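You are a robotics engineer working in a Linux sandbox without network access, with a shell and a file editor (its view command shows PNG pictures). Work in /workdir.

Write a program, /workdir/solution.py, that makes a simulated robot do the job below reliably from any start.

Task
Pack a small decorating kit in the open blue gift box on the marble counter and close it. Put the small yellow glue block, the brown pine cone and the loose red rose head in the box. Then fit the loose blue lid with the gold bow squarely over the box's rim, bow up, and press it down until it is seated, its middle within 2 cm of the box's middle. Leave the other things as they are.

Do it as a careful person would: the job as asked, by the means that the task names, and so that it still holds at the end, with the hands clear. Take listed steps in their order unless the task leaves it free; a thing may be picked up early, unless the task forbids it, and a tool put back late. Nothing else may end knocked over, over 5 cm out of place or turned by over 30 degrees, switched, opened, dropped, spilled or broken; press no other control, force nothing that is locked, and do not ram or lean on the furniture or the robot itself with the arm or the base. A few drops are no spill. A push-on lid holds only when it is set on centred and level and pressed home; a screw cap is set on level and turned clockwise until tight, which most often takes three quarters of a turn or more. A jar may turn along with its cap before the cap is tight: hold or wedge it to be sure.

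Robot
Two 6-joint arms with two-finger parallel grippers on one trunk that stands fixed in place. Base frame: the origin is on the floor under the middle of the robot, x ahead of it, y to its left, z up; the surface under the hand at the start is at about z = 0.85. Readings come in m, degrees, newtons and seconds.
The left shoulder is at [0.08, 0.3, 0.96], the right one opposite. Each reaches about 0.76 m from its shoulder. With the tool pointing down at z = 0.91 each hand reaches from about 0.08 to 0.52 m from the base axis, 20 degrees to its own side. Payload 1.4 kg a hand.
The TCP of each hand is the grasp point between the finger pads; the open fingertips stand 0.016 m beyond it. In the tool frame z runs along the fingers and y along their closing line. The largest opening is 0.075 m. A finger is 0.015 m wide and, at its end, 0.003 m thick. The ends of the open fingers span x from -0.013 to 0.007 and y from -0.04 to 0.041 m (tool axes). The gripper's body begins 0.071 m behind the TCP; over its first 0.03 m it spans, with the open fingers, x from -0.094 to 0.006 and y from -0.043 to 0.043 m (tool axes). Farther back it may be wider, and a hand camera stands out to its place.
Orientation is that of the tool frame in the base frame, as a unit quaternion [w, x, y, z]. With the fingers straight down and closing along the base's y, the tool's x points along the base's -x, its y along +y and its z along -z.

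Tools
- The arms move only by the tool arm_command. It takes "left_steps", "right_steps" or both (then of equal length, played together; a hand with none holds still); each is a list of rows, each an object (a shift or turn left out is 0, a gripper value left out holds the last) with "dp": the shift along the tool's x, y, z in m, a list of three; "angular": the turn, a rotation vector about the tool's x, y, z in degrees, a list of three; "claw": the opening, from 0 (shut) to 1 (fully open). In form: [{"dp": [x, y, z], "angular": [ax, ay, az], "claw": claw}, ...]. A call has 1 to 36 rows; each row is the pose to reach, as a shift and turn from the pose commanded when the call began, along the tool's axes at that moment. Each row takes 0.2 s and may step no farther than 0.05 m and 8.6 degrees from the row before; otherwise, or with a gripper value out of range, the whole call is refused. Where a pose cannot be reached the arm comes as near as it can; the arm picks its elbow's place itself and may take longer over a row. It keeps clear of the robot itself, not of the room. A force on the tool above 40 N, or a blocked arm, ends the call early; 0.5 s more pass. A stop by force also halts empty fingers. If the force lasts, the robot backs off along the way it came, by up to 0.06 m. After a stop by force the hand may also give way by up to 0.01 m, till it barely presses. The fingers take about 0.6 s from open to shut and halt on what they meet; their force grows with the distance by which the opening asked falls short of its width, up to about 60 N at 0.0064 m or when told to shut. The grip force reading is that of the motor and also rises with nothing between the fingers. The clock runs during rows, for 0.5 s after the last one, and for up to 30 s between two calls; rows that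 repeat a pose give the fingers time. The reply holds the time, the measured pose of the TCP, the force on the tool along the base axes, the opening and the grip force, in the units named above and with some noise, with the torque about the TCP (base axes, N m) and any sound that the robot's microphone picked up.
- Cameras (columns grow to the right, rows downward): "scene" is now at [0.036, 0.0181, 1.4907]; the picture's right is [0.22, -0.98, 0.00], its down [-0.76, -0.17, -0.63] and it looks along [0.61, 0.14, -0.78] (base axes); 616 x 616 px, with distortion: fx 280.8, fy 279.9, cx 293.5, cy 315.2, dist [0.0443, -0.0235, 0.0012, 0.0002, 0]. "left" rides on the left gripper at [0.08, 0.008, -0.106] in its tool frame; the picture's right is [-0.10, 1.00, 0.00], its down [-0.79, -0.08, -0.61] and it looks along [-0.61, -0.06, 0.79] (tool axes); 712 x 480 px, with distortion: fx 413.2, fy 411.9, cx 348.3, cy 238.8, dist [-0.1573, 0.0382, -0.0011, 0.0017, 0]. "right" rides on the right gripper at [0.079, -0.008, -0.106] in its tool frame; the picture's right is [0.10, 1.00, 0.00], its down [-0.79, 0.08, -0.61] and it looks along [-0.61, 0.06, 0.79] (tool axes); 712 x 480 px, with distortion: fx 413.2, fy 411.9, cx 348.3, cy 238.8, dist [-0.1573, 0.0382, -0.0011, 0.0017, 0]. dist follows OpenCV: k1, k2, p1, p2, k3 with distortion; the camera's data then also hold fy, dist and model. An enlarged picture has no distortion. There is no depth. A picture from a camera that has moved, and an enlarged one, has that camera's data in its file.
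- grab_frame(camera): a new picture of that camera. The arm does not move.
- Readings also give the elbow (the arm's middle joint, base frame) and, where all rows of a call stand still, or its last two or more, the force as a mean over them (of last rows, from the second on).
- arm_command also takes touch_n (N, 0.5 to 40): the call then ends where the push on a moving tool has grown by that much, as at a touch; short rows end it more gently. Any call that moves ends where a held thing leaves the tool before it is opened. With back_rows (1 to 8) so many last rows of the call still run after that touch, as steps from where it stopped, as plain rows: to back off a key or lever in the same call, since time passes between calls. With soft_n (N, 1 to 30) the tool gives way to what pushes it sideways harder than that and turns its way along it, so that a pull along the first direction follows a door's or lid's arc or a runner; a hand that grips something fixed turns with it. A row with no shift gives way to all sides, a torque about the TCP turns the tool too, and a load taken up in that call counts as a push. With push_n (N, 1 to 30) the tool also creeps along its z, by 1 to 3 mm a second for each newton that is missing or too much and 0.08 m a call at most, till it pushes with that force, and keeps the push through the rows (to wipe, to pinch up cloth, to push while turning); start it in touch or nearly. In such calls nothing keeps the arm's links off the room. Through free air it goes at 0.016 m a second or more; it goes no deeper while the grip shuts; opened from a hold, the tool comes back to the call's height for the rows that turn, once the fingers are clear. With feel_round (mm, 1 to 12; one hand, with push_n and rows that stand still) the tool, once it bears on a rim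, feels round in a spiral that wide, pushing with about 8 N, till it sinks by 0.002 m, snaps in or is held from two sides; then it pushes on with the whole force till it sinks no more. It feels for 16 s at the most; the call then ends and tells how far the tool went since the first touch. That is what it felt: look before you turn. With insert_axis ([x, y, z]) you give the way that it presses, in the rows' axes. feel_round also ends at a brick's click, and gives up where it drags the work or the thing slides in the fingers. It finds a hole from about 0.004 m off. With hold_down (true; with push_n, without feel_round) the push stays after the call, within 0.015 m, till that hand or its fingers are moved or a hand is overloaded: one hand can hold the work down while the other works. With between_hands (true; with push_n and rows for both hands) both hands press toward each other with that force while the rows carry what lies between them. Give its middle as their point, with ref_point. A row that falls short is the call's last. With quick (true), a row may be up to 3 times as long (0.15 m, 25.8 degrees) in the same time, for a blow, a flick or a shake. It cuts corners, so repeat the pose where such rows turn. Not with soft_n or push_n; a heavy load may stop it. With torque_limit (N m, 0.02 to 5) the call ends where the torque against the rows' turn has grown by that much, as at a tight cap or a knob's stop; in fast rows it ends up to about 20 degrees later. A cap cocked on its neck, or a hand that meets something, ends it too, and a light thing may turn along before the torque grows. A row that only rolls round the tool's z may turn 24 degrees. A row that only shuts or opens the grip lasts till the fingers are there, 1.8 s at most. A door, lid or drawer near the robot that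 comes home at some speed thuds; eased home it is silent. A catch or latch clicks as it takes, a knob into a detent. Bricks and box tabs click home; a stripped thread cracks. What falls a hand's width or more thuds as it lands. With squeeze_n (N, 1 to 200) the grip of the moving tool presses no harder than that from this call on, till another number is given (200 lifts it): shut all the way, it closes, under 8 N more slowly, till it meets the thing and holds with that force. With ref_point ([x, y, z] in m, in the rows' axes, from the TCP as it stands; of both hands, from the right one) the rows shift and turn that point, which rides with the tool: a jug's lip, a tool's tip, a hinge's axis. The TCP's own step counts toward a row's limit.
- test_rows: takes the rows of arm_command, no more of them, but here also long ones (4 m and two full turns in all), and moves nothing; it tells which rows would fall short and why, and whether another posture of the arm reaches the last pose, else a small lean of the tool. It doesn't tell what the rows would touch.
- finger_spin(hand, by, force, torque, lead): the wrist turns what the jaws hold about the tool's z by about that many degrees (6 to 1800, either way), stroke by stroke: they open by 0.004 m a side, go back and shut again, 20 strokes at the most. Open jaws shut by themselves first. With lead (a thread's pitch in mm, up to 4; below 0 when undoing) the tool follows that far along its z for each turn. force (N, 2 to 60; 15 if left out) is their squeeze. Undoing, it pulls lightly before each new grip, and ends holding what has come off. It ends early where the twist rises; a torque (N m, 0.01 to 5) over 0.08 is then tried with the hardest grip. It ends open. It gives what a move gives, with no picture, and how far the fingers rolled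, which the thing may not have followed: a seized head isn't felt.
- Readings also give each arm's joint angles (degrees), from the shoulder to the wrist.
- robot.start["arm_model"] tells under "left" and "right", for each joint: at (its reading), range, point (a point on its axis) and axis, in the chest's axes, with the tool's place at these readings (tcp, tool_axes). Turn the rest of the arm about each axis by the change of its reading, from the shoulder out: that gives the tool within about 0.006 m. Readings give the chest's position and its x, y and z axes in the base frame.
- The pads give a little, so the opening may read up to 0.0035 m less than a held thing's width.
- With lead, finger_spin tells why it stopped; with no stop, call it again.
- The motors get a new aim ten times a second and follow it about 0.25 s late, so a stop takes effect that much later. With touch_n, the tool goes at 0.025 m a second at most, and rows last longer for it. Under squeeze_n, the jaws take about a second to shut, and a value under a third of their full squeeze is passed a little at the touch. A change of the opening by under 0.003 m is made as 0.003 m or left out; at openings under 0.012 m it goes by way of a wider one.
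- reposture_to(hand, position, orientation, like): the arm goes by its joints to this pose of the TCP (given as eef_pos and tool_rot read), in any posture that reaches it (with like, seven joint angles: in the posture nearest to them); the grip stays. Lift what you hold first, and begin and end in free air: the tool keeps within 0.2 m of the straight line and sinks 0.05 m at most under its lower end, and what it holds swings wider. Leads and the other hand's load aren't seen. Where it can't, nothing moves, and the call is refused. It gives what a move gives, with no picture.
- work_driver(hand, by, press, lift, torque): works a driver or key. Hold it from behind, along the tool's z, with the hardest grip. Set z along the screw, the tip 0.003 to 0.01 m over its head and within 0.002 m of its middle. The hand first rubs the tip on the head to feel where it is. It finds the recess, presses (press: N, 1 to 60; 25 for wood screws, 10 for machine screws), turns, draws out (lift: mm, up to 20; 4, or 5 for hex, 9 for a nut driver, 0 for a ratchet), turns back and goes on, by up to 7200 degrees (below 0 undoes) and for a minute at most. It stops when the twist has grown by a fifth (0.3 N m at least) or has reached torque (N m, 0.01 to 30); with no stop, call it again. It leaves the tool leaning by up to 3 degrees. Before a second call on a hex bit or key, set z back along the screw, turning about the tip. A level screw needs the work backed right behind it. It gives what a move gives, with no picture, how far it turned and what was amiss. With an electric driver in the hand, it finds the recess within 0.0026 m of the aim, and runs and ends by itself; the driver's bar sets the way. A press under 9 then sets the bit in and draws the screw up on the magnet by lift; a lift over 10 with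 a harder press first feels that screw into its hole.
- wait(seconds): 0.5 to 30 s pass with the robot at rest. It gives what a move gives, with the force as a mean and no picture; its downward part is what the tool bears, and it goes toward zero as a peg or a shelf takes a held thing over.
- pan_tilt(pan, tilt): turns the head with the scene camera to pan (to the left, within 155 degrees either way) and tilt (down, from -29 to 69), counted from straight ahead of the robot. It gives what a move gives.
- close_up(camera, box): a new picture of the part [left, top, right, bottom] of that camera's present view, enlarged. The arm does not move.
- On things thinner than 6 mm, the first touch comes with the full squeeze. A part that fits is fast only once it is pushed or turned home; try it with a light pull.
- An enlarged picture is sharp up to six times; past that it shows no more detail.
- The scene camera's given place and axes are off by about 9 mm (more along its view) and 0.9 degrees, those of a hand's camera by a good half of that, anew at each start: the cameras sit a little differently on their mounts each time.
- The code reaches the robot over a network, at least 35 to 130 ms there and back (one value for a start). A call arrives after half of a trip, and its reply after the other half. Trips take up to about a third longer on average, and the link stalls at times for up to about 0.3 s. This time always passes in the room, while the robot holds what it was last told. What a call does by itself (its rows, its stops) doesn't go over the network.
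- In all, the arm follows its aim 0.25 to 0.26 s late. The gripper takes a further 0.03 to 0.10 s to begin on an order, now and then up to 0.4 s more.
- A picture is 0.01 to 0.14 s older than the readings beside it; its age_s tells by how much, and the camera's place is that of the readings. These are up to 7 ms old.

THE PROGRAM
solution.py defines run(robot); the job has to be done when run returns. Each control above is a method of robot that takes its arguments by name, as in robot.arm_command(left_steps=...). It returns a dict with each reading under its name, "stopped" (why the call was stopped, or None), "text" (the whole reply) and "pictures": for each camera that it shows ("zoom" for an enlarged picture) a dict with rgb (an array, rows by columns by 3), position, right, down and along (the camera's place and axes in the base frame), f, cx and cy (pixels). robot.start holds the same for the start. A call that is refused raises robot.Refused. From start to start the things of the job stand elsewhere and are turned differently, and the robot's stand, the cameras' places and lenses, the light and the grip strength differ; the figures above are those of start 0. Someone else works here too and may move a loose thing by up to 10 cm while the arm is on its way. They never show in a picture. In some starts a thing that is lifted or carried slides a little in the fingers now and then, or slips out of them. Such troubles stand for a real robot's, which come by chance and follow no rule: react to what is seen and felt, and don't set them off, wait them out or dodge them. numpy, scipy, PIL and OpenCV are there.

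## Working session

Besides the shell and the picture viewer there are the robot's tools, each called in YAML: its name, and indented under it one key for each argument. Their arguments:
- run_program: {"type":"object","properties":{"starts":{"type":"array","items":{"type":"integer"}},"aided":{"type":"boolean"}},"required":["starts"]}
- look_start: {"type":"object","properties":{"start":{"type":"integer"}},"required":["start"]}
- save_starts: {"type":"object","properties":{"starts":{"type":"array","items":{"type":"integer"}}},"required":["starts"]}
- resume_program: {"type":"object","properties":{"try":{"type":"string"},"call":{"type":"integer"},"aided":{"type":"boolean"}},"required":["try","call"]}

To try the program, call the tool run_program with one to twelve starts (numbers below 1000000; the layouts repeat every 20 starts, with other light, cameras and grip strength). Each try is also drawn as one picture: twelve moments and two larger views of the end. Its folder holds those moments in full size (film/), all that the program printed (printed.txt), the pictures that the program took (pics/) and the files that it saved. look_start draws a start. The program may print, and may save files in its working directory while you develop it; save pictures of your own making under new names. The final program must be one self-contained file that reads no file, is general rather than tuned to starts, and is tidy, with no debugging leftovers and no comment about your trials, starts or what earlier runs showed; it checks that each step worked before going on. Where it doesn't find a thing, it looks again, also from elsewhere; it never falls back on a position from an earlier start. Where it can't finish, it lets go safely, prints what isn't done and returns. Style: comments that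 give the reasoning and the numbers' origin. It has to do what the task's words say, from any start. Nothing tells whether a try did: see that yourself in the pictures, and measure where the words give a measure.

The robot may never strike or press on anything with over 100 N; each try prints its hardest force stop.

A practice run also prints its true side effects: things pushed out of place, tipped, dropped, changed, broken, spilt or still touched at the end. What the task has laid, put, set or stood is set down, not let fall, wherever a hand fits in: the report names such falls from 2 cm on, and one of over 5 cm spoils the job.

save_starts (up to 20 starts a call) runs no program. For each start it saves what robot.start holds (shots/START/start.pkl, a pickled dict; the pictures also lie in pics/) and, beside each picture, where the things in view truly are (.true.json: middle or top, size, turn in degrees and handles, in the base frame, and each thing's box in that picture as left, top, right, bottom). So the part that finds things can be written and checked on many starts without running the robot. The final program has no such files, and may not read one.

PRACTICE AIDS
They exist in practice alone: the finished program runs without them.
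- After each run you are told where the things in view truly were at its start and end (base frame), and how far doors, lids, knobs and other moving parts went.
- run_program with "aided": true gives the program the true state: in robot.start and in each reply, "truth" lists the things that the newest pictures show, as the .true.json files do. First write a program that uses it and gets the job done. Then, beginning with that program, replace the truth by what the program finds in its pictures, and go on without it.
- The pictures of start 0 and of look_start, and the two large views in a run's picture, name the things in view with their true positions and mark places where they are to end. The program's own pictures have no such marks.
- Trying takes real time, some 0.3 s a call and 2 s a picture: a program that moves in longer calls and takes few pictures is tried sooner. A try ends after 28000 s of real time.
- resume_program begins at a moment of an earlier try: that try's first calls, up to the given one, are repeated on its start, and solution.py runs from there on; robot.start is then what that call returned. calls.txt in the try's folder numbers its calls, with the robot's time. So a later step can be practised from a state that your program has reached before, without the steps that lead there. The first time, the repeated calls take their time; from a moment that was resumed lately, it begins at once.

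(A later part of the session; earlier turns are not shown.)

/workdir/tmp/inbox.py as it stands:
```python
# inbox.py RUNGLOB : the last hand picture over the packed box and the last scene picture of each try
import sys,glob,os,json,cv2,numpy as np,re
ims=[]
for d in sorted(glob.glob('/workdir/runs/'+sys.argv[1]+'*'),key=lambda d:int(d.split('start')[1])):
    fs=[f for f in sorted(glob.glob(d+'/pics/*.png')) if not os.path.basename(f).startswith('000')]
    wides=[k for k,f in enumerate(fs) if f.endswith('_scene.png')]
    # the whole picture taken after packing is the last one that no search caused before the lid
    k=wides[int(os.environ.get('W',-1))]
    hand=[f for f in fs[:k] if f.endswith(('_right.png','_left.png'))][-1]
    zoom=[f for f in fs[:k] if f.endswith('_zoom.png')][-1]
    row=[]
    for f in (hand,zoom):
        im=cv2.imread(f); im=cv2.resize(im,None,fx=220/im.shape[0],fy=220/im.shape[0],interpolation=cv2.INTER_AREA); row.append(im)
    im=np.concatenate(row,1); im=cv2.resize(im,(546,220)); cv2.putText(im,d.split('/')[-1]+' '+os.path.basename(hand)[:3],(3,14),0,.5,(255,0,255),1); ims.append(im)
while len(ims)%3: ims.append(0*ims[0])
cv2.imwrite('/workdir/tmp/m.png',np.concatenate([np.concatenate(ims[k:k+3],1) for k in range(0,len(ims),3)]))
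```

run_program:
  starts: [60,61,62,64,65,66,67,68,69,72]

```text
start 60: the program ran to its end; ended at 368 s after 163 calls; force stops 0; side effects: none; picture: runs/040_start60/film.png
truly, at the start (base frame, m): glue block middle [0.378, -0.189, 0.861], turned -106.0 degrees; gift box middle [0.434, 0.029, 0.898], turned -51.0 degrees; pine cone middle [0.533, -0.15, 0.878], turned 80.0 degrees; rose head middle [0.575, -0.233, 0.867], turned 114.0 degrees; box lid middle [0.483, 0.289, 0.876], turned 22.0 degrees; fern bunch middle [0.52, -0.582, 0.894], turned -90.0 degrees; fallen leaf middle [0.691, -0.059, 0.852], turned 60.0 degrees; fallen leaf middle [0.639, 0.057, 0.852], turned -90.0 degrees; fallen leaf middle [0.69, 0.035, 0.852], turned -40.0 degrees
truly, at the end (base frame, m): gift box middle [0.442, 0.027, 0.898], turned -51.0 degrees; box lid middle [0.442, 0.027, 0.947], turned -51.0 degrees; rose petal middle [0.366, -0.613, 0.851], turned 110.0 degrees; fern bunch middle [0.52, -0.582, 0.894], turned -90.0 degrees; dye pail middle [0.479, -0.737, 0.925], turned -90.0 degrees; rose petal middle [0.622, 0.453, 0.852], turned -100.0 degrees
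truly, parts that move: blue tape dispenser roll turns from 0 (shut) to 360 (open) degrees: -0 at the start, -0 to -0 on the way, -0 at the end; blue small tape dispenser roll turns from 0 (shut) to 360 (open) degrees: -0 at the start, -0 to -0 on the way, -0 at the end
The kit is packed and the box is closed.

start 61: the program ran to its end; ended at 398 s after 178 calls; force stops 0; side effects: none; picture: runs/040_start61/film.png
truly, at the start (base frame, m): glue block middle [0.42, -0.129, 0.861], turned -20.0 degrees; gift box middle [0.467, -0.007, 0.898], turned -175.0 degrees; pine cone middle [0.63, -0.172, 0.878], turned -174.0 degrees; rose head middle [0.51, -0.176, 0.867], turned -89.0 degrees; box lid middle [0.491, 0.21, 0.876], turned 47.0 degrees; fern bunch middle [0.57, -0.582, 0.894], turned -90.0 degrees; fallen leaf middle [0.689, 0.057, 0.852], turned -90.0 degrees; fallen leaf middle [0.741, -0.059, 0.852], turned 60.0 degrees; fallen leaf middle [0.74, 0.035, 0.852], turned -40.0 degrees
truly, at the end (base frame, m): gift box middle [0.559, -0.007, 0.898], turned -173.0 degrees; box lid middle [0.558, -0.006, 0.947], turned 7.0 degrees; rose petal middle [0.416, -0.613, 0.851], turned 110.0 degrees; fern bunch middle [0.57, -0.582, 0.894], turned -90.0 degrees; dye pail middle [0.529, -0.737, 0.925], turned -90.0 degrees; rose petal middle [0.672, 0.453, 0.852], turned -100.0 degrees; bouquet in orange paper middle [0.126, -0.862, 1.093], turned -90.0 degrees
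truly, parts that move: blue tape dispenser roll turns from 0 (shut) to 360 (open) degrees: -0 at the start, -0 to -0 on the way, -0 at the end; blue small tape dispenser roll turns from 0 (shut) to 360 (open) degrees: -0 at the start, -0 to -0 on the way, -0 at the end
Mishap: the gift box has moved.
The kit is packed and the box is closed.

start 62: the program ran to its end; ended at 382 s after 171 calls; force stops 0; side effects: none; picture: runs/040_start62/film.png
truly, at the start (base frame, m): glue block middle [0.559, -0.182, 0.861], turned 152.0 degrees; gift box middle [0.485, 0.016, 0.898], turned -100.0 degrees; pine cone middle [0.623, -0.073, 0.878], turned -19.0 degrees; rose head middle [0.486, -0.205, 0.867], turned -35.0 degrees; box lid middle [0.594, 0.344, 0.876], turned 147.0 degrees; fern bunch middle [0.57, -0.532, 0.894], turned -90.0 degrees; rose petal middle [0.672, 0.503, 0.852], turned -100.0 degrees; fallen leaf middle [0.689, 0.107, 0.852], turned -90.0 degrees; fallen leaf middle [0.74, 0.085, 0.852], turned -40.0 degrees; dye pail middle [0.529, -0.687, 0.925], turned -90.0 degrees
truly, at the end (base frame, m): gift box middle [0.487, 0.008, 0.898], turned -99.0 degrees; box lid middle [0.486, 0.008, 0.947], turned 171.0 degrees; rose petal middle [0.416, -0.563, 0.851], turned 110.0 degrees; fern bunch middle [0.57, -0.532, 0.894], turned -90.0 degrees; dye pail middle [0.529, -0.687, 0.925], turned -90.0 degrees; bouquet in orange paper middle [0.126, -0.812, 1.093], turned -90.0 degrees; rose petal middle [0.672, 0.503, 0.852], turned -100.0 degrees
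truly, parts that move: blue tape dispenser roll turns from 0 (shut) to 360 (open) degrees: -0 at the start, -0 to -0 on the way, -0 at the end; blue small tape dispenser roll turns from 0 (shut) to 360 (open) degrees: -0 at the start, -0 to -0 on the way, -0 at the end
Mishap: the glue block is not seen where it was.
The kit is packed and the box is closed.

start 64: the program ran to its end; ended at 402 s after 174 calls; force stops 0; side effects: none; picture: runs/040_start64/film.png
truly, at the start (base frame, m): glue block middle [0.418, -0.082, 0.861], turned -52.0 degrees; gift box middle [0.482, 0.073, 0.898], turned 36.0 degrees; pine cone middle [0.539, -0.125, 0.878], turned 107.0 degrees; rose head middle [0.607, -0.204, 0.867], turned 18.0 degrees; box lid middle [0.48, 0.363, 0.876], turned -116.0 degrees; fern bunch middle [0.57, -0.532, 0.894], turned -90.0 degrees; rose petal middle [0.672, 0.503, 0.852], turned -100.0 degrees; fallen leaf middle [0.689, 0.107, 0.852], turned -90.0 degrees
truly, at the end (base frame, m): gift box middle [0.489, 0.071, 0.898], turned 36.0 degrees; box lid middle [0.488, 0.07, 0.947], turned 126.0 degrees; rose petal middle [0.416, -0.563, 0.851], turned 110.0 degrees; fern bunch middle [0.57, -0.532, 0.894], turned -90.0 degrees; dye pail middle [0.529, -0.687, 0.925], turned -90.0 degrees; bouquet in orange paper middle [0.126, -0.812, 1.093], turned -90.0 degrees; rose petal middle [0.672, 0.503, 0.852], turned -100.0 degrees
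truly, parts that move: blue tape dispenser roll turns from 0 (shut) to 360 (open) degrees: -0 at the start, -0 to -0 on the way, -0 at the end; blue small tape dispenser roll turns from 0 (shut) to 360 (open) degrees: -0 at the start, -0 to -0 on the way, -0 at the end
The kit is packed and the box is closed.

start 65: the program ran to its end; ended at 517 s after 232 calls; force stops 0; side effects: none; picture: runs/040_start65/film.png
truly, at the start (base frame, m): glue block middle [0.372, -0.147, 0.861], turned 164.0 degrees; gift box middle [0.55, 0.035, 0.898], turned -8.0 degrees; pine cone middle [0.554, -0.168, 0.878], turned -7.0 degrees; rose head middle [0.465, -0.1, 0.867], turned 134.0 degrees; box lid middle [0.469, 0.336, 0.876], turned 87.0 degrees; fern bunch middle [0.52, -0.532, 0.894], turned -90.0 degrees; rose petal middle [0.622, 0.503, 0.852], turned -100.0 degrees; fallen leaf middle [0.691, -0.009, 0.852], turned 60.0 degrees
truly, at the end (base frame, m): gift box middle [0.557, 0.017, 0.898], turned -8.0 degrees; box lid middle [0.557, 0.016, 0.947], turned -8.0 degrees; rose petal middle [0.366, -0.563, 0.851], turned 110.0 degrees; fern bunch middle [0.52, -0.532, 0.894], turned -90.0 degrees; dye pail middle [0.479, -0.687, 0.925], turned -90.0 degrees; rose petal middle [0.622, 0.503, 0.852], turned -100.0 degrees
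truly, parts that move: blue small tape dispenser roll turns from 0 (shut) to 360 (open) degrees: -0 at the start, -0 to -0 on the way, -0 at the end; blue tape dispenser roll turns from 0 (shut) to 360 (open) degrees: -0 at the start, -0 to -0 on the way, -0 at the end
Mishap: the right arm stopped in row 12 (right hand): the held thing left the tool.
Mishap: the right arm stopped in row 7 (right hand): the held thing left the tool.
The kit is packed and the box is closed.

start 66: the program ran to its end; ended at 389 s after 176 calls; force stops 0; side effects: none; picture: runs/040_start66/film.png
truly, at the start (base frame, m): glue block middle [0.54, -0.125, 0.861], turned -68.0 degrees; gift box middle [0.457, 0.101, 0.898], turned -119.0 degrees; pine cone middle [0.58, -0.192, 0.878], turned -79.0 degrees; rose head middle [0.397, -0.078, 0.867], turned -38.0 degrees; box lid middle [0.568, 0.289, 0.876], turned 176.0 degrees; fern bunch middle [0.52, -0.532, 0.894], turned -90.0 degrees; rose petal middle [0.622, 0.503, 0.852], turned -100.0 degrees; fallen leaf middle [0.639, 0.107, 0.852], turned -90.0 degrees; fallen leaf middle [0.69, 0.085, 0.852], turned -40.0 degrees; tape dispenser middle [0.804, 0.278, 0.893], turned -86.0 degrees; blue tape dispenser roll middle [0.806, 0.255, 0.921], turned to -0.0 degrees (shut 0.0, open 360.0); fallen leaf middle [0.691, -0.009, 0.852], turned 60.0 degrees; rose petal middle [0.763, 0.066, 0.851], turned -30.0 degrees
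truly, at the end (base frame, m): gift box middle [0.465, 0.102, 0.898], turned -120.0 degrees; box lid middle [0.466, 0.103, 0.947], turned 150.0 degrees; rose petal middle [0.366, -0.563, 0.851], turned 110.0 degrees; fern bunch middle [0.52, -0.532, 0.894], turned -90.0 degrees; dye pail middle [0.479, -0.687, 0.925], turned -90.0 degrees; rose petal middle [0.622, 0.503, 0.852], turned -100.0 degrees
truly, parts that move: blue tape dispenser roll turns from 0 (shut) to 360 (open) degrees: -0 at the start, -0 to -0 on the way, -0 at the end; blue small tape dispenser roll turns from 0 (shut) to 360 (open) degrees: -0 at the start, -0 to -0 on the way, -0 at the end
The kit is packed and the box is closed.

start 67: the program ran to its end; ended at 461 s after 224 calls; force stops 0; side effects: none; picture: runs/040_start67/film.png
truly, at the start (base frame, m): glue block middle [0.426, -0.257, 0.861], turned 108.0 degrees; gift box middle [0.513, 0.001, 0.898], turned -15.0 degrees; pine cone middle [0.463, -0.16, 0.878], turned 138.0 degrees; rose head middle [0.559, -0.213, 0.867], turned -25.0 degrees; box lid middle [0.607, 0.201, 0.876], turned -98.0 degrees; rose petal middle [0.672, 0.453, 0.852], turned -100.0 degrees; fallen leaf middle [0.689, 0.057, 0.852], turned -90.0 degrees; fern bunch middle [0.57, -0.582, 0.894], turned -90.0 degrees; fallen leaf middle [0.74, 0.035, 0.852], turned -40.0 degrees
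truly, at the end (base frame, m): gift box middle [0.518, -0.021, 0.898], turned -14.0 degrees; box lid middle [0.517, -0.022, 0.947], turned -14.0 degrees; rose petal middle [0.416, -0.613, 0.851], turned 110.0 degrees; fern bunch middle [0.57, -0.582, 0.894], turned -90.0 degrees; dye pail middle [0.529, -0.737, 0.925], turned -90.0 degrees; rose petal middle [0.672, 0.453, 0.852], turned -100.0 degrees
truly, parts that move: blue tape dispenser roll turns from 0 (shut) to 360 (open) degrees: -0 at the start, -0 to -0 on the way, -0 at the end; blue small tape dispenser roll turns from 0 (shut) to 360 (open) degrees: -0 at the start, -0 to -0 on the way, -0 at the end
The kit is packed and the box is closed.

start 68: the program ran to its end; ended at 472 s after 211 calls; force stops 0; side effects: none; picture: runs/040_start68/film.png
truly, at the start (base frame, m): glue block middle [0.369, 0.007, 0.861], turned -39.0 degrees; gift box middle [0.581, 0.001, 0.898], turned 94.0 degrees; pine cone middle [0.605, -0.156, 0.878], turned -53.0 degrees; rose head middle [0.514, -0.202, 0.867], turned 159.0 degrees; box lid middle [0.488, 0.329, 0.876], turned 161.0 degrees; fern bunch middle [0.52, -0.532, 0.894], turned -90.0 degrees; rose petal middle [0.622, 0.503, 0.852], turned -100.0 degrees; fallen leaf middle [0.639, 0.107, 0.852], turned -90.0 degrees; fallen leaf middle [0.69, 0.085, 0.852], turned -40.0 degrees; tape dispenser middle [0.804, 0.278, 0.893], turned -86.0 degrees; blue tape dispenser roll middle [0.806, 0.255, 0.921], turned to -0.0 degrees (shut 0.0, open 360.0); rose petal middle [0.763, 0.066, 0.851], turned -30.0 degrees
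truly, at the end (base frame, m): gift box middle [0.593, 0.007, 0.898], turned 93.0 degrees; box lid middle [0.592, 0.007, 0.947], turned -177.0 degrees; rose petal middle [0.366, -0.563, 0.851], turned 110.0 degrees; fern bunch middle [0.52, -0.532, 0.894], turned -90.0 degrees; dye pail middle [0.479, -0.687, 0.925], turned -90.0 degrees; rose petal middle [0.622, 0.503, 0.852], turned -100.0 degrees
truly, parts that move: blue tape dispenser roll turns from 0 (shut) to 360 (open) degrees: -0 at the start, -0 to -0 on the way, -0 at the end; blue small tape dispenser roll turns from 0 (shut) to 360 (open) degrees: -0 at the start, -0 to -0 on the way, -0 at the end
Mishap: the lid is not seen in the hand.
Mishap: the lid is not seen in the hand.
Mishap: the lid is not seen in the hand.
Mishap: the right arm a pose was out of reach.
The kit is packed and the box is closed.

start 69: the program ran to its end; ended at 447 s after 192 calls; force stops 0; side effects: none; picture: runs/040_start69/film.png
truly, at the start (base frame, m): glue block middle [0.504, -0.216, 0.861], turned -85.0 degrees; gift box middle [0.554, -0.068, 0.898], turned -84.0 degrees; pine cone middle [0.589, -0.219, 0.878], turned -135.0 degrees; rose head middle [0.427, -0.156, 0.867], turned -157.0 degrees; box lid middle [0.474, 0.282, 0.876], turned 65.0 degrees; fern bunch middle [0.52, -0.582, 0.894], turned -90.0 degrees; fallen leaf middle [0.639, 0.057, 0.852], turned -90.0 degrees; fallen leaf middle [0.69, 0.035, 0.852], turned -40.0 degrees
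truly, at the end (base frame, m): gift box middle [0.565, -0.072, 0.898], turned -84.0 degrees; box lid middle [0.565, -0.072, 0.947], turned -84.0 degrees; rose petal middle [0.366, -0.613, 0.851], turned 110.0 degrees; fern bunch middle [0.52, -0.582, 0.894], turned -90.0 degrees; dye pail middle [0.479, -0.737, 0.925], turned -90.0 degrees; rose petal middle [0.622, 0.453, 0.852], turned -100.0 degrees
truly, parts that move: blue small tape dispenser roll turns from 0 (shut) to 360 (open) degrees: -0 at the start, -0 to -0 on the way, -0 at the end; blue tape dispenser roll turns from 0 (shut) to 360 (open) degrees: -0 at the start, -0 to -0 on the way, -0 at the end
The kit is packed and the box is closed.

start 72: the program ran to its end; ended at 363 s after 161 calls; force stops 0; side effects: none; picture: runs/040_start72/film.png
truly, at the start (base frame, m): glue block middle [0.583, -0.135, 0.861], turned -83.0 degrees; gift box middle [0.541, 0.027, 0.898], turned -57.0 degrees; pine cone middle [0.665, -0.242, 0.878], turned -101.0 degrees; rose head middle [0.599, -0.206, 0.867], turned 170.0 degrees; box lid middle [0.635, 0.279, 0.876], turned -54.0 degrees; fern bunch middle [0.62, -0.582, 0.894], turned -90.0 degrees; fallen leaf middle [0.739, 0.057, 0.852], turned -90.0 degrees
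truly, at the end (base frame, m): gift box middle [0.547, 0.019, 0.898], turned -57.0 degrees; box lid middle [0.546, 0.019, 0.947], turned -57.0 degrees; rose petal middle [0.466, -0.613, 0.851], turned 110.0 degrees; fern bunch middle [0.62, -0.582, 0.894], turned -90.0 degrees; dye pail middle [0.579, -0.737, 0.925], turned -90.0 degrees; bouquet in orange paper middle [0.176, -0.862, 1.093], turned -90.0 degrees
truly, parts that move: blue tape dispenser roll turns from 0 (shut) to 360 (open) degrees: -0 at the start, -0 to -0 on the way, -0 at the end; blue small tape dispenser roll turns from 0 (shut) to 360 (open) degrees: -0 at the start, -0 to -0 on the way, -0 at the end
The kit is packed and the box is closed.
```

```bash
cd /workdir && python3 tmp/inbox.py 040 && ls runs | tail -15 && diff solution.py tmp/final1.py && echo same
```

```text
039_start11
039_start14
039_start16
039_start18
039_start19
040_start60
040_start61
040_start62
040_start64
040_start65
040_start66
040_start67
040_start68
040_start69
040_start72
same
```

View /workdir/tmp/m.png

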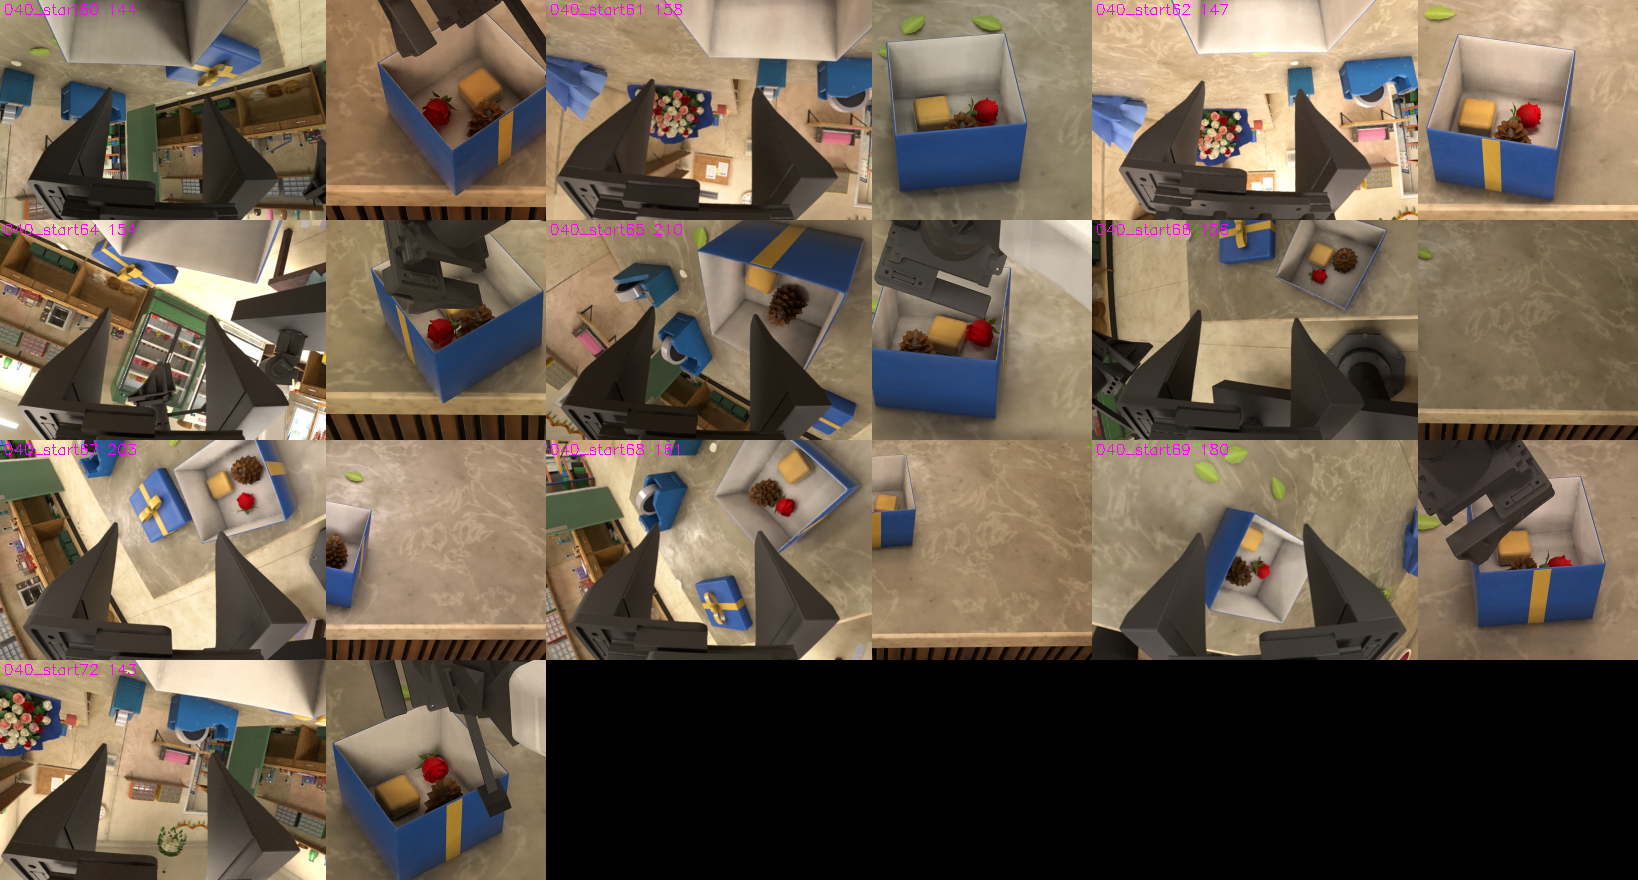

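```bash
cd /workdir && for s in 60 61 62 64 65 66 67 68 69 72; do echo "== $s"; cat runs/040_start$s/printed.txt; wc -l runs/040_start$s/calls.txt; done; ls runs/040_start65; cat tmp/inbox.py
```

```text
== 60
The kit is packed and the box is closed.
163 runs/040_start60/calls.txt
== 61
Mishap: the gift box has moved.
The kit is packed and the box is closed.
178 runs/040_start61/calls.txt
== 62
Mishap: the glue block is not seen where it was.
The kit is packed and the box is closed.
171 runs/040_start62/calls.txt
== 64
The kit is packed and the box is closed.
174 runs/040_start64/calls.txt
== 65
Mishap: the right arm stopped in row 12 (right hand): the held thing left the tool.
Mishap: the right arm stopped in row 7 (right hand): the held thing left the tool.
The kit is packed and the box is closed.
232 runs/040_start65/calls.txt
== 66
The kit is packed and the box is closed.
176 runs/040_start66/calls.txt
== 67
The kit is packed and the box is closed.
224 runs/040_start67/calls.txt
== 68
Mishap: the lid is not seen in the hand.
Mishap: the lid is not seen in the hand.
Mishap: the lid is not seen in the hand.
Mishap: the right arm a pose was out of reach.
The kit is packed and the box is closed.
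211 runs/040_start68/calls.txt
== 69
The kit is packed and the box is closed.
192 runs/040_start69/calls.txt
== 72
The kit is packed and the box is closed.
161 runs/040_start72/calls.txt
calls.txt
film
film.png
pics
printed.txt
solution.py
# inbox.py RUNGLOB : the last hand picture over the packed box and the last scene picture of each try
import sys,glob,os,json,cv2,numpy as np,re
ims=[]
for d in sorted(glob.glob('/workdir/runs/'+sys.argv[1]+'*'),key=lambda d:int(d.split('start')[1])):
    fs=[f for f in sorted(glob.glob(d+'/pics/*.png')) if not os.path.basename(f).startswith('000')]
    wides=[k for k,f in enumerate(fs) if f.endswith('_scene.png')]
    # the whole picture taken after packing is the last one that no search caused before the lid
    k=wides[int(os.environ.get('W',-1))]
    hand=[f for f in fs[:k] if f.endswith(('_right.png','_left.png'))][-1]
    zoom=[f for f in fs[:k] if f.endswith('_zoom.png')][-1]
    row=[]
    for f in (hand,zoom):
        im=cv2.imread(f); im=cv2.resize(im,None,fx=220/im.shape[0],fy=220/im.shape[0],interpolation=cv2.INTER_AREA); row.append(im)
    im=np.concatenate(row,1); im=cv2.resize(im,(546,220)); cv2.putText(im,d.split('/')[-1]+' '+os.path.basename(hand)[:3],(3,14),0,.5,(255,0,255),1); ims.append(im)
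while len(ims)%3: ims.append(0*ims[0])
cv2.imwrite('/workdir/tmp/m.png',np.concatenate([np.concatenate(ims[k:k+3],1) for k in range(0,len(ims),3)]))
```

```bash
cd /workdir && grep -n -i "left the tool" runs/040_start65/calls.txt | cut -c1-300; head -5 runs/040_start65/calls.txt | cut -c1-300; ls runs/040_start65/pics | grep png | tr '\n' ' '
```

```text
1 2.5 s arm_command
2 2.5 s grab_frame
3 5.7 s arm_command
4 8.1 s arm_command
5 8.1 s grab_frame
000_left.png 000_right.png 000_scene.png 002_left.png 006_right.png 010_scene.png 011_zoom.png 012_zoom.png 013_zoom.png 015_zoom.png 016_zoom.png 017_zoom.png 018_zoom.png 021_right.png 022_zoom.png 024_right.png 025_zoom.png 028_right.png 029_zoom.png 030_zoom.png 033_right.png 034_zoom.png 035_zoom.png 055_zoom.png 056_zoom.png 059_right.png 060_zoom.png 061_zoom.png 063_right.png 065_zoom.png 066_zoom.png 085_zoom.png 086_zoom.png 089_right.png 090_zoom.png 091_zoom.png 093_right.png 094_zoom.png 095_zoom.png 105_right.png 106_zoom.png 108_right.png 109_zoom.png 119_right.png 120_zoom.png 121_zoom.png 123_zoom.png 126_right.png 127_zoom.png 128_zoom.png 130_right.png 131_zoom.png 132_zoom.png 142_right.png 143_zoom.png 146_right.png 147_zoom.png 157_right.png 158_zoom.png 159_zoom.png 160_zoom.png 162_zoom.png 163_scene.png 164_zoom.png 165_zoom.png 166_zoom.png 167_zoom.png 170_right.png 171_zoom.png 172_zoom.png 176_zoom.png 179_right.png 180_zoom.png 181_zoom.png 183_right.png 184_zoom.png 185_zoom.png 196_right.png 197_zoom.png 199_right.png 200_zoom.png 210_right.png 211_zoom.png 213_scene.png 214_zoom.png 215_zoom.png 216_zoom.png 218_left.png 219_zoom.png 221_left.png 222_zoom.png 226_left.png 227_zoom.png 235_left.png 237_left.png 238_zoom.png 241_left.png 242_zoom.png 260_left.png 261_zoom.png 263_zoom.png 
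```

View /workdir/runs/040_start65/film.png

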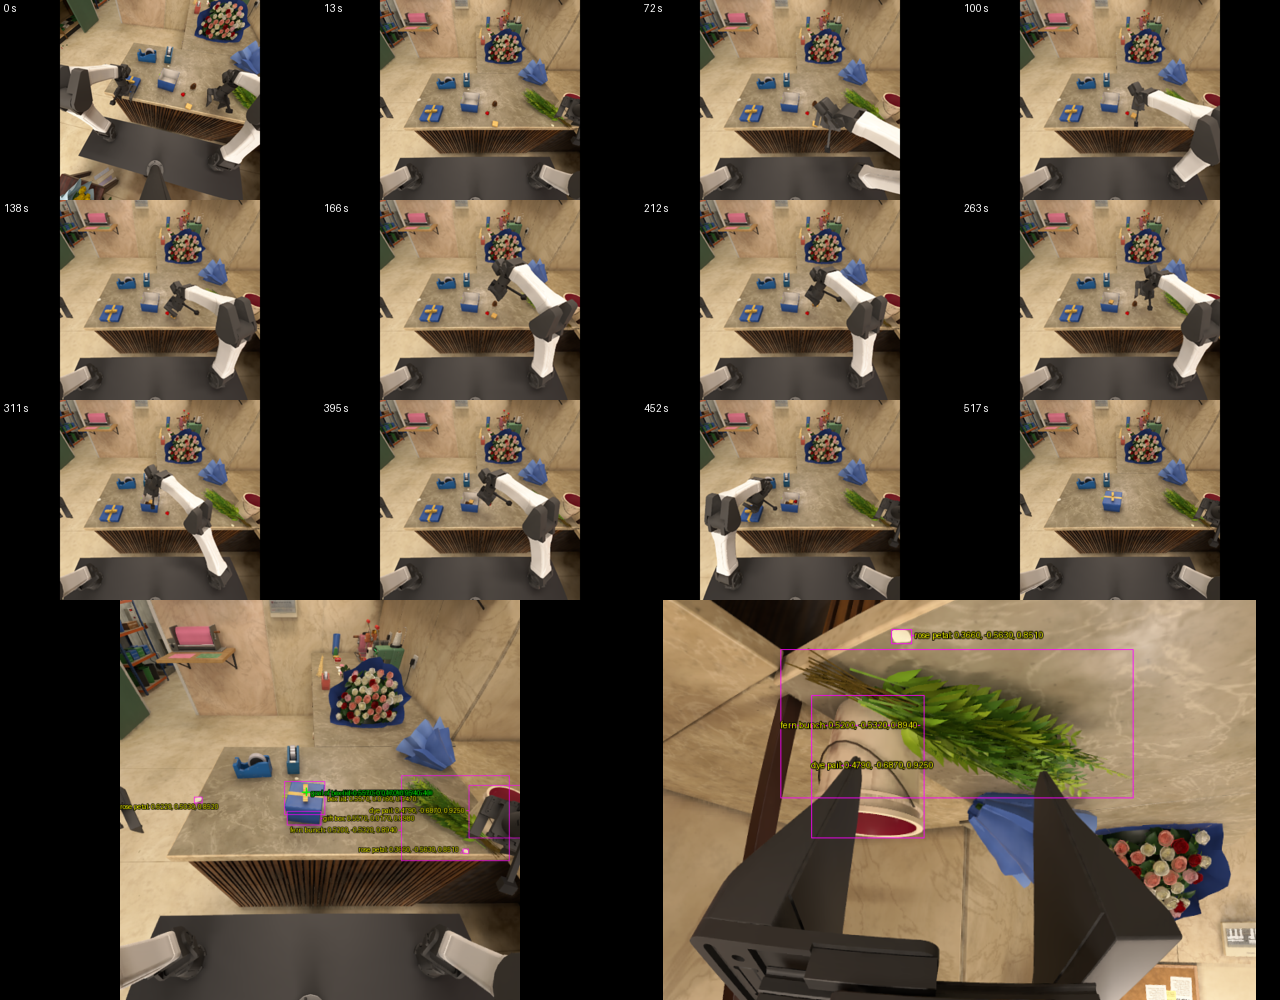

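View /workdir/runs/040_start68/film.png

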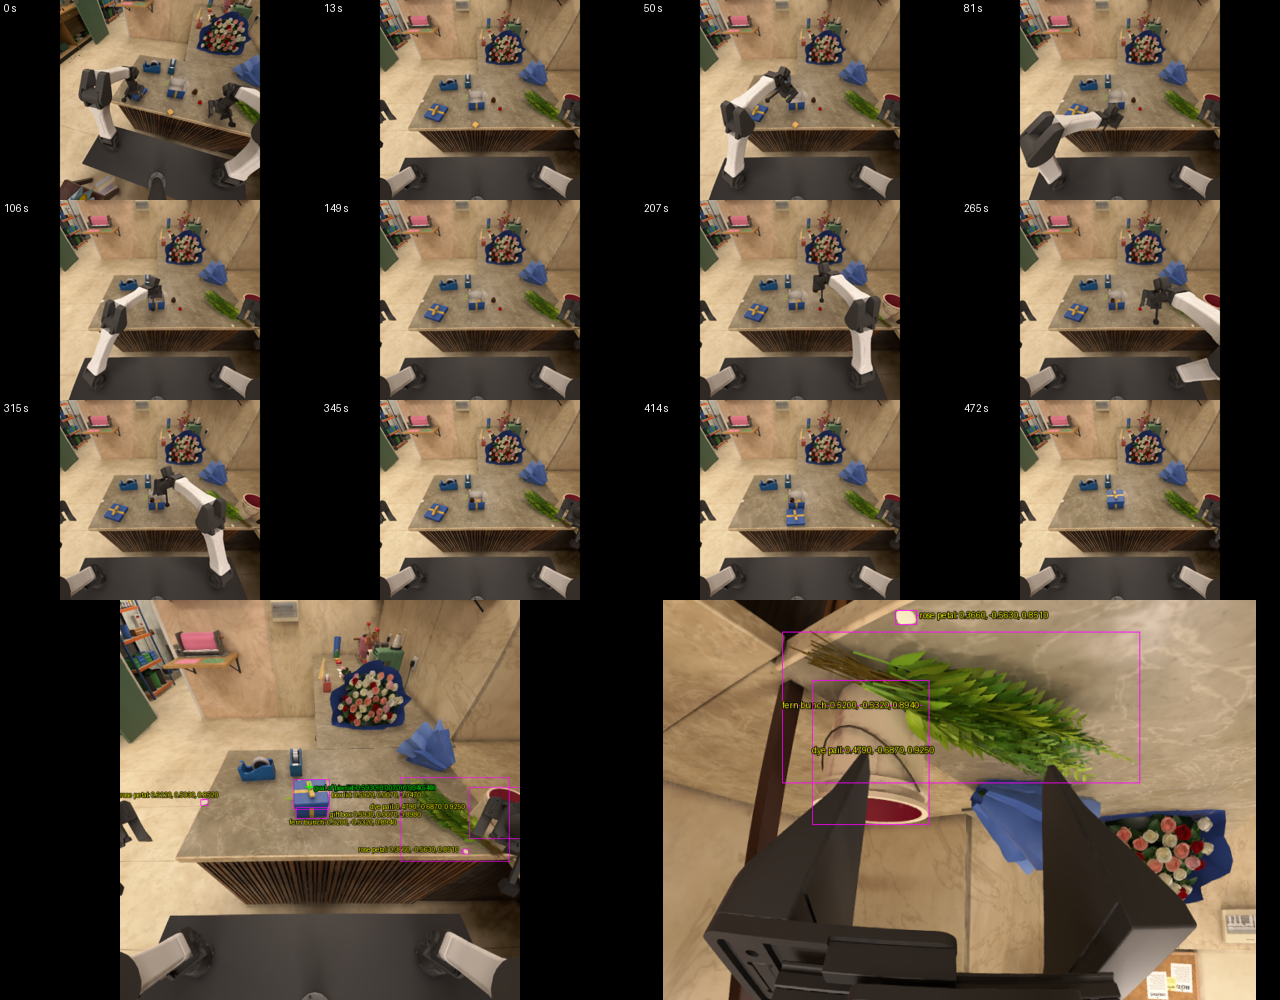

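```bash
cd /workdir && sed -n '28,75p' runs/040_start65/calls.txt | tr '\n' ';'; echo; ls runs/040_start68/pics | grep png | tail -45 | tr '\n' ' '; echo; sed -n '135,211p' runs/040_start68/calls.txt | tr '\n' ';'
python3 - <<'E'
import cv2,glob,os,numpy as np
def mont(fs,out,cols=6,w=270,h=200):
    ims=[]
    for f in fs:
        im=cv2.imread(f); s=min(w/im.shape[1],h/im.shape[0]); im=cv2.resize(im,None,fx=s,fy=s,interpolation=cv2.INTER_AREA)
        c=np.zeros((h,w,3),np.uint8); c[:im.shape[0],:im.shape[1]]=im
        cv2.putText(c,os.path.basename(f)[:-4],(3,14),0,.5,(255,0,255),1); ims.append(c)
    while len(ims)%cols: ims.append(0*ims[0])
    cv2.imwrite(out,np.concatenate([np.concatenate(ims[k:k+cols],1) for k in range(0,len(ims),cols)]))
fs=sorted(glob.glob('runs/040_start65/pics/*.png'))
mont([f for f in fs if 28<=int(os.path.basename(f)[:3])<=95],'tmp/m65.png')
fs=sorted(glob.glob('runs/040_start68/pics/*.png'))
mont([f for f in fs if int(os.path.basename(f)[:3])>=183][:36],'tmp/m68.png')
E
```

```text
28 77.9 s close_up;29 78.9 s close_up;30 82.6 s arm_command;31 86.3 s arm_command;32 87.5 s arm_command;33 88.5 s wait;34 89.5 s wait;35 90.6 s wait;36 94.8 s arm_command;37 95.9 s wait;38 96.9 s wait;39 98.0 s wait;40 99.1 s arm_command;41 100.3 s arm_command;42 101.2 s arm_command;43 105.7 s arm_command;44 107.5 s arm_command;45 107.5 s close_up;46 107.9 s close_up;47 131.4 s arm_command;48 131.4 s grab_frame;49 131.5 s close_up;50 134.4 s close_up;51 138.3 s arm_command;52 138.3 s grab_frame;53 138.4 s close_up;54 140.2 s close_up;55 144.0 s arm_command;56 147.6 s arm_command;57 148.7 s arm_command;58 149.8 s wait;59 150.8 s wait;60 151.9 s wait;61 155.0 s arm_command;62 156.0 s wait;63 157.1 s wait;64 158.1 s wait;65 159.3 s arm_command;66 160.4 s arm_command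;67 161.4 s arm_command;68 165.9 s arm_command;69 168.3 s arm_command;70 168.4 s close_up;71 168.7 s close_up;72 187.9 s arm_command;73 188.0 s grab_frame;74 188.0 s close_up;75 190.7 s close_up;
119_zoom.png 121_right.png 122_zoom.png 123_zoom.png 133_right.png 134_zoom.png 137_right.png 138_zoom.png 148_right.png 149_zoom.png 150_zoom.png 151_zoom.png 153_zoom.png 154_scene.png 155_zoom.png 156_zoom.png 157_zoom.png 158_zoom.png 161_right.png 165_scene.png 166_zoom.png 167_zoom.png 168_zoom.png 170_left.png 171_zoom.png 176_left.png 179_left.png 180_zoom.png 185_left.png 186_zoom.png 191_left.png 192_zoom.png 204_zoom.png 205_zoom.png 209_right.png 210_zoom.png 211_zoom.png 216_right.png 218_right.png 219_zoom.png 222_right.png 223_zoom.png 237_right.png 238_zoom.png 240_zoom.png 
135 333.4 s arm_command;136 334.9 s arm_command;137 335.0 s grab_frame;138 343.5 s arm_command;139 345.0 s arm_command;140 345.1 s grab_frame;141 346.0 s close_up;142 346.8 s close_up;143 347.2 s close_up;144 353.3 s arm_command;145 353.4 s grab_frame;146 353.6 s close_up;147 356.8 s arm_command;148 359.4 s arm_command;149 360.7 s arm_command;150 362.9 s arm_command;151 363.0 s grab_frame;152 369.3 s arm_command;153 369.4 s grab_frame;154 369.6 s close_up;155 371.1 s wait;156 372.2 s wait;157 373.4 s wait;158 374.6 s arm_command;159 374.8 s grab_frame;160 375.0 s close_up;161 376.5 s wait;162 377.6 s wait;163 378.7 s wait;164 380.0 s arm_command;165 380.2 s grab_frame;166 380.3 s close_up;167 381.7 s wait;168 382.9 s wait;169 384.0 s wait;170 387.7 s arm_command;171 392.8 s arm_command;172 394.2 s arm_command;173 395.7 s arm_command;174 397.1 s arm_command;175 400.7 s arm_command;176 405.3 s arm_command;177 405.4 s close_up;178 406.0 s close_up;179 413.6 s arm_command;180 420.1 s arm_command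;181 420.2 s grab_frame;182 420.4 s close_up;183 420.7 s close_up;184 424.4 s arm_command;185 427.0 s arm_command;186 428.2 s arm_command;187 430.5 s arm_command;188 430.7 s grab_frame;189 434.4 s arm_command;190 434.5 s grab_frame;191 434.7 s close_up;192 436.3 s arm_command;193 436.4 s grab_frame;194 436.6 s close_up;195 438.6 s arm_command;196 441.2 s arm_command;197 443.7 s arm_command;198 445.7 s arm_command;199 448.1 s arm_command;200 449.7 s arm_command;201 451.2 s arm_command;202 453.2 s arm_command;203 456.2 s arm_command;204 457.9 s arm_command;205 459.3 s arm_command;206 461.4 s arm_command;207 461.5 s grab_frame;208 461.7 s close_up;209 463.5 s arm_command;210 463.6 s close_up;211 471.8 s arm_command;
```

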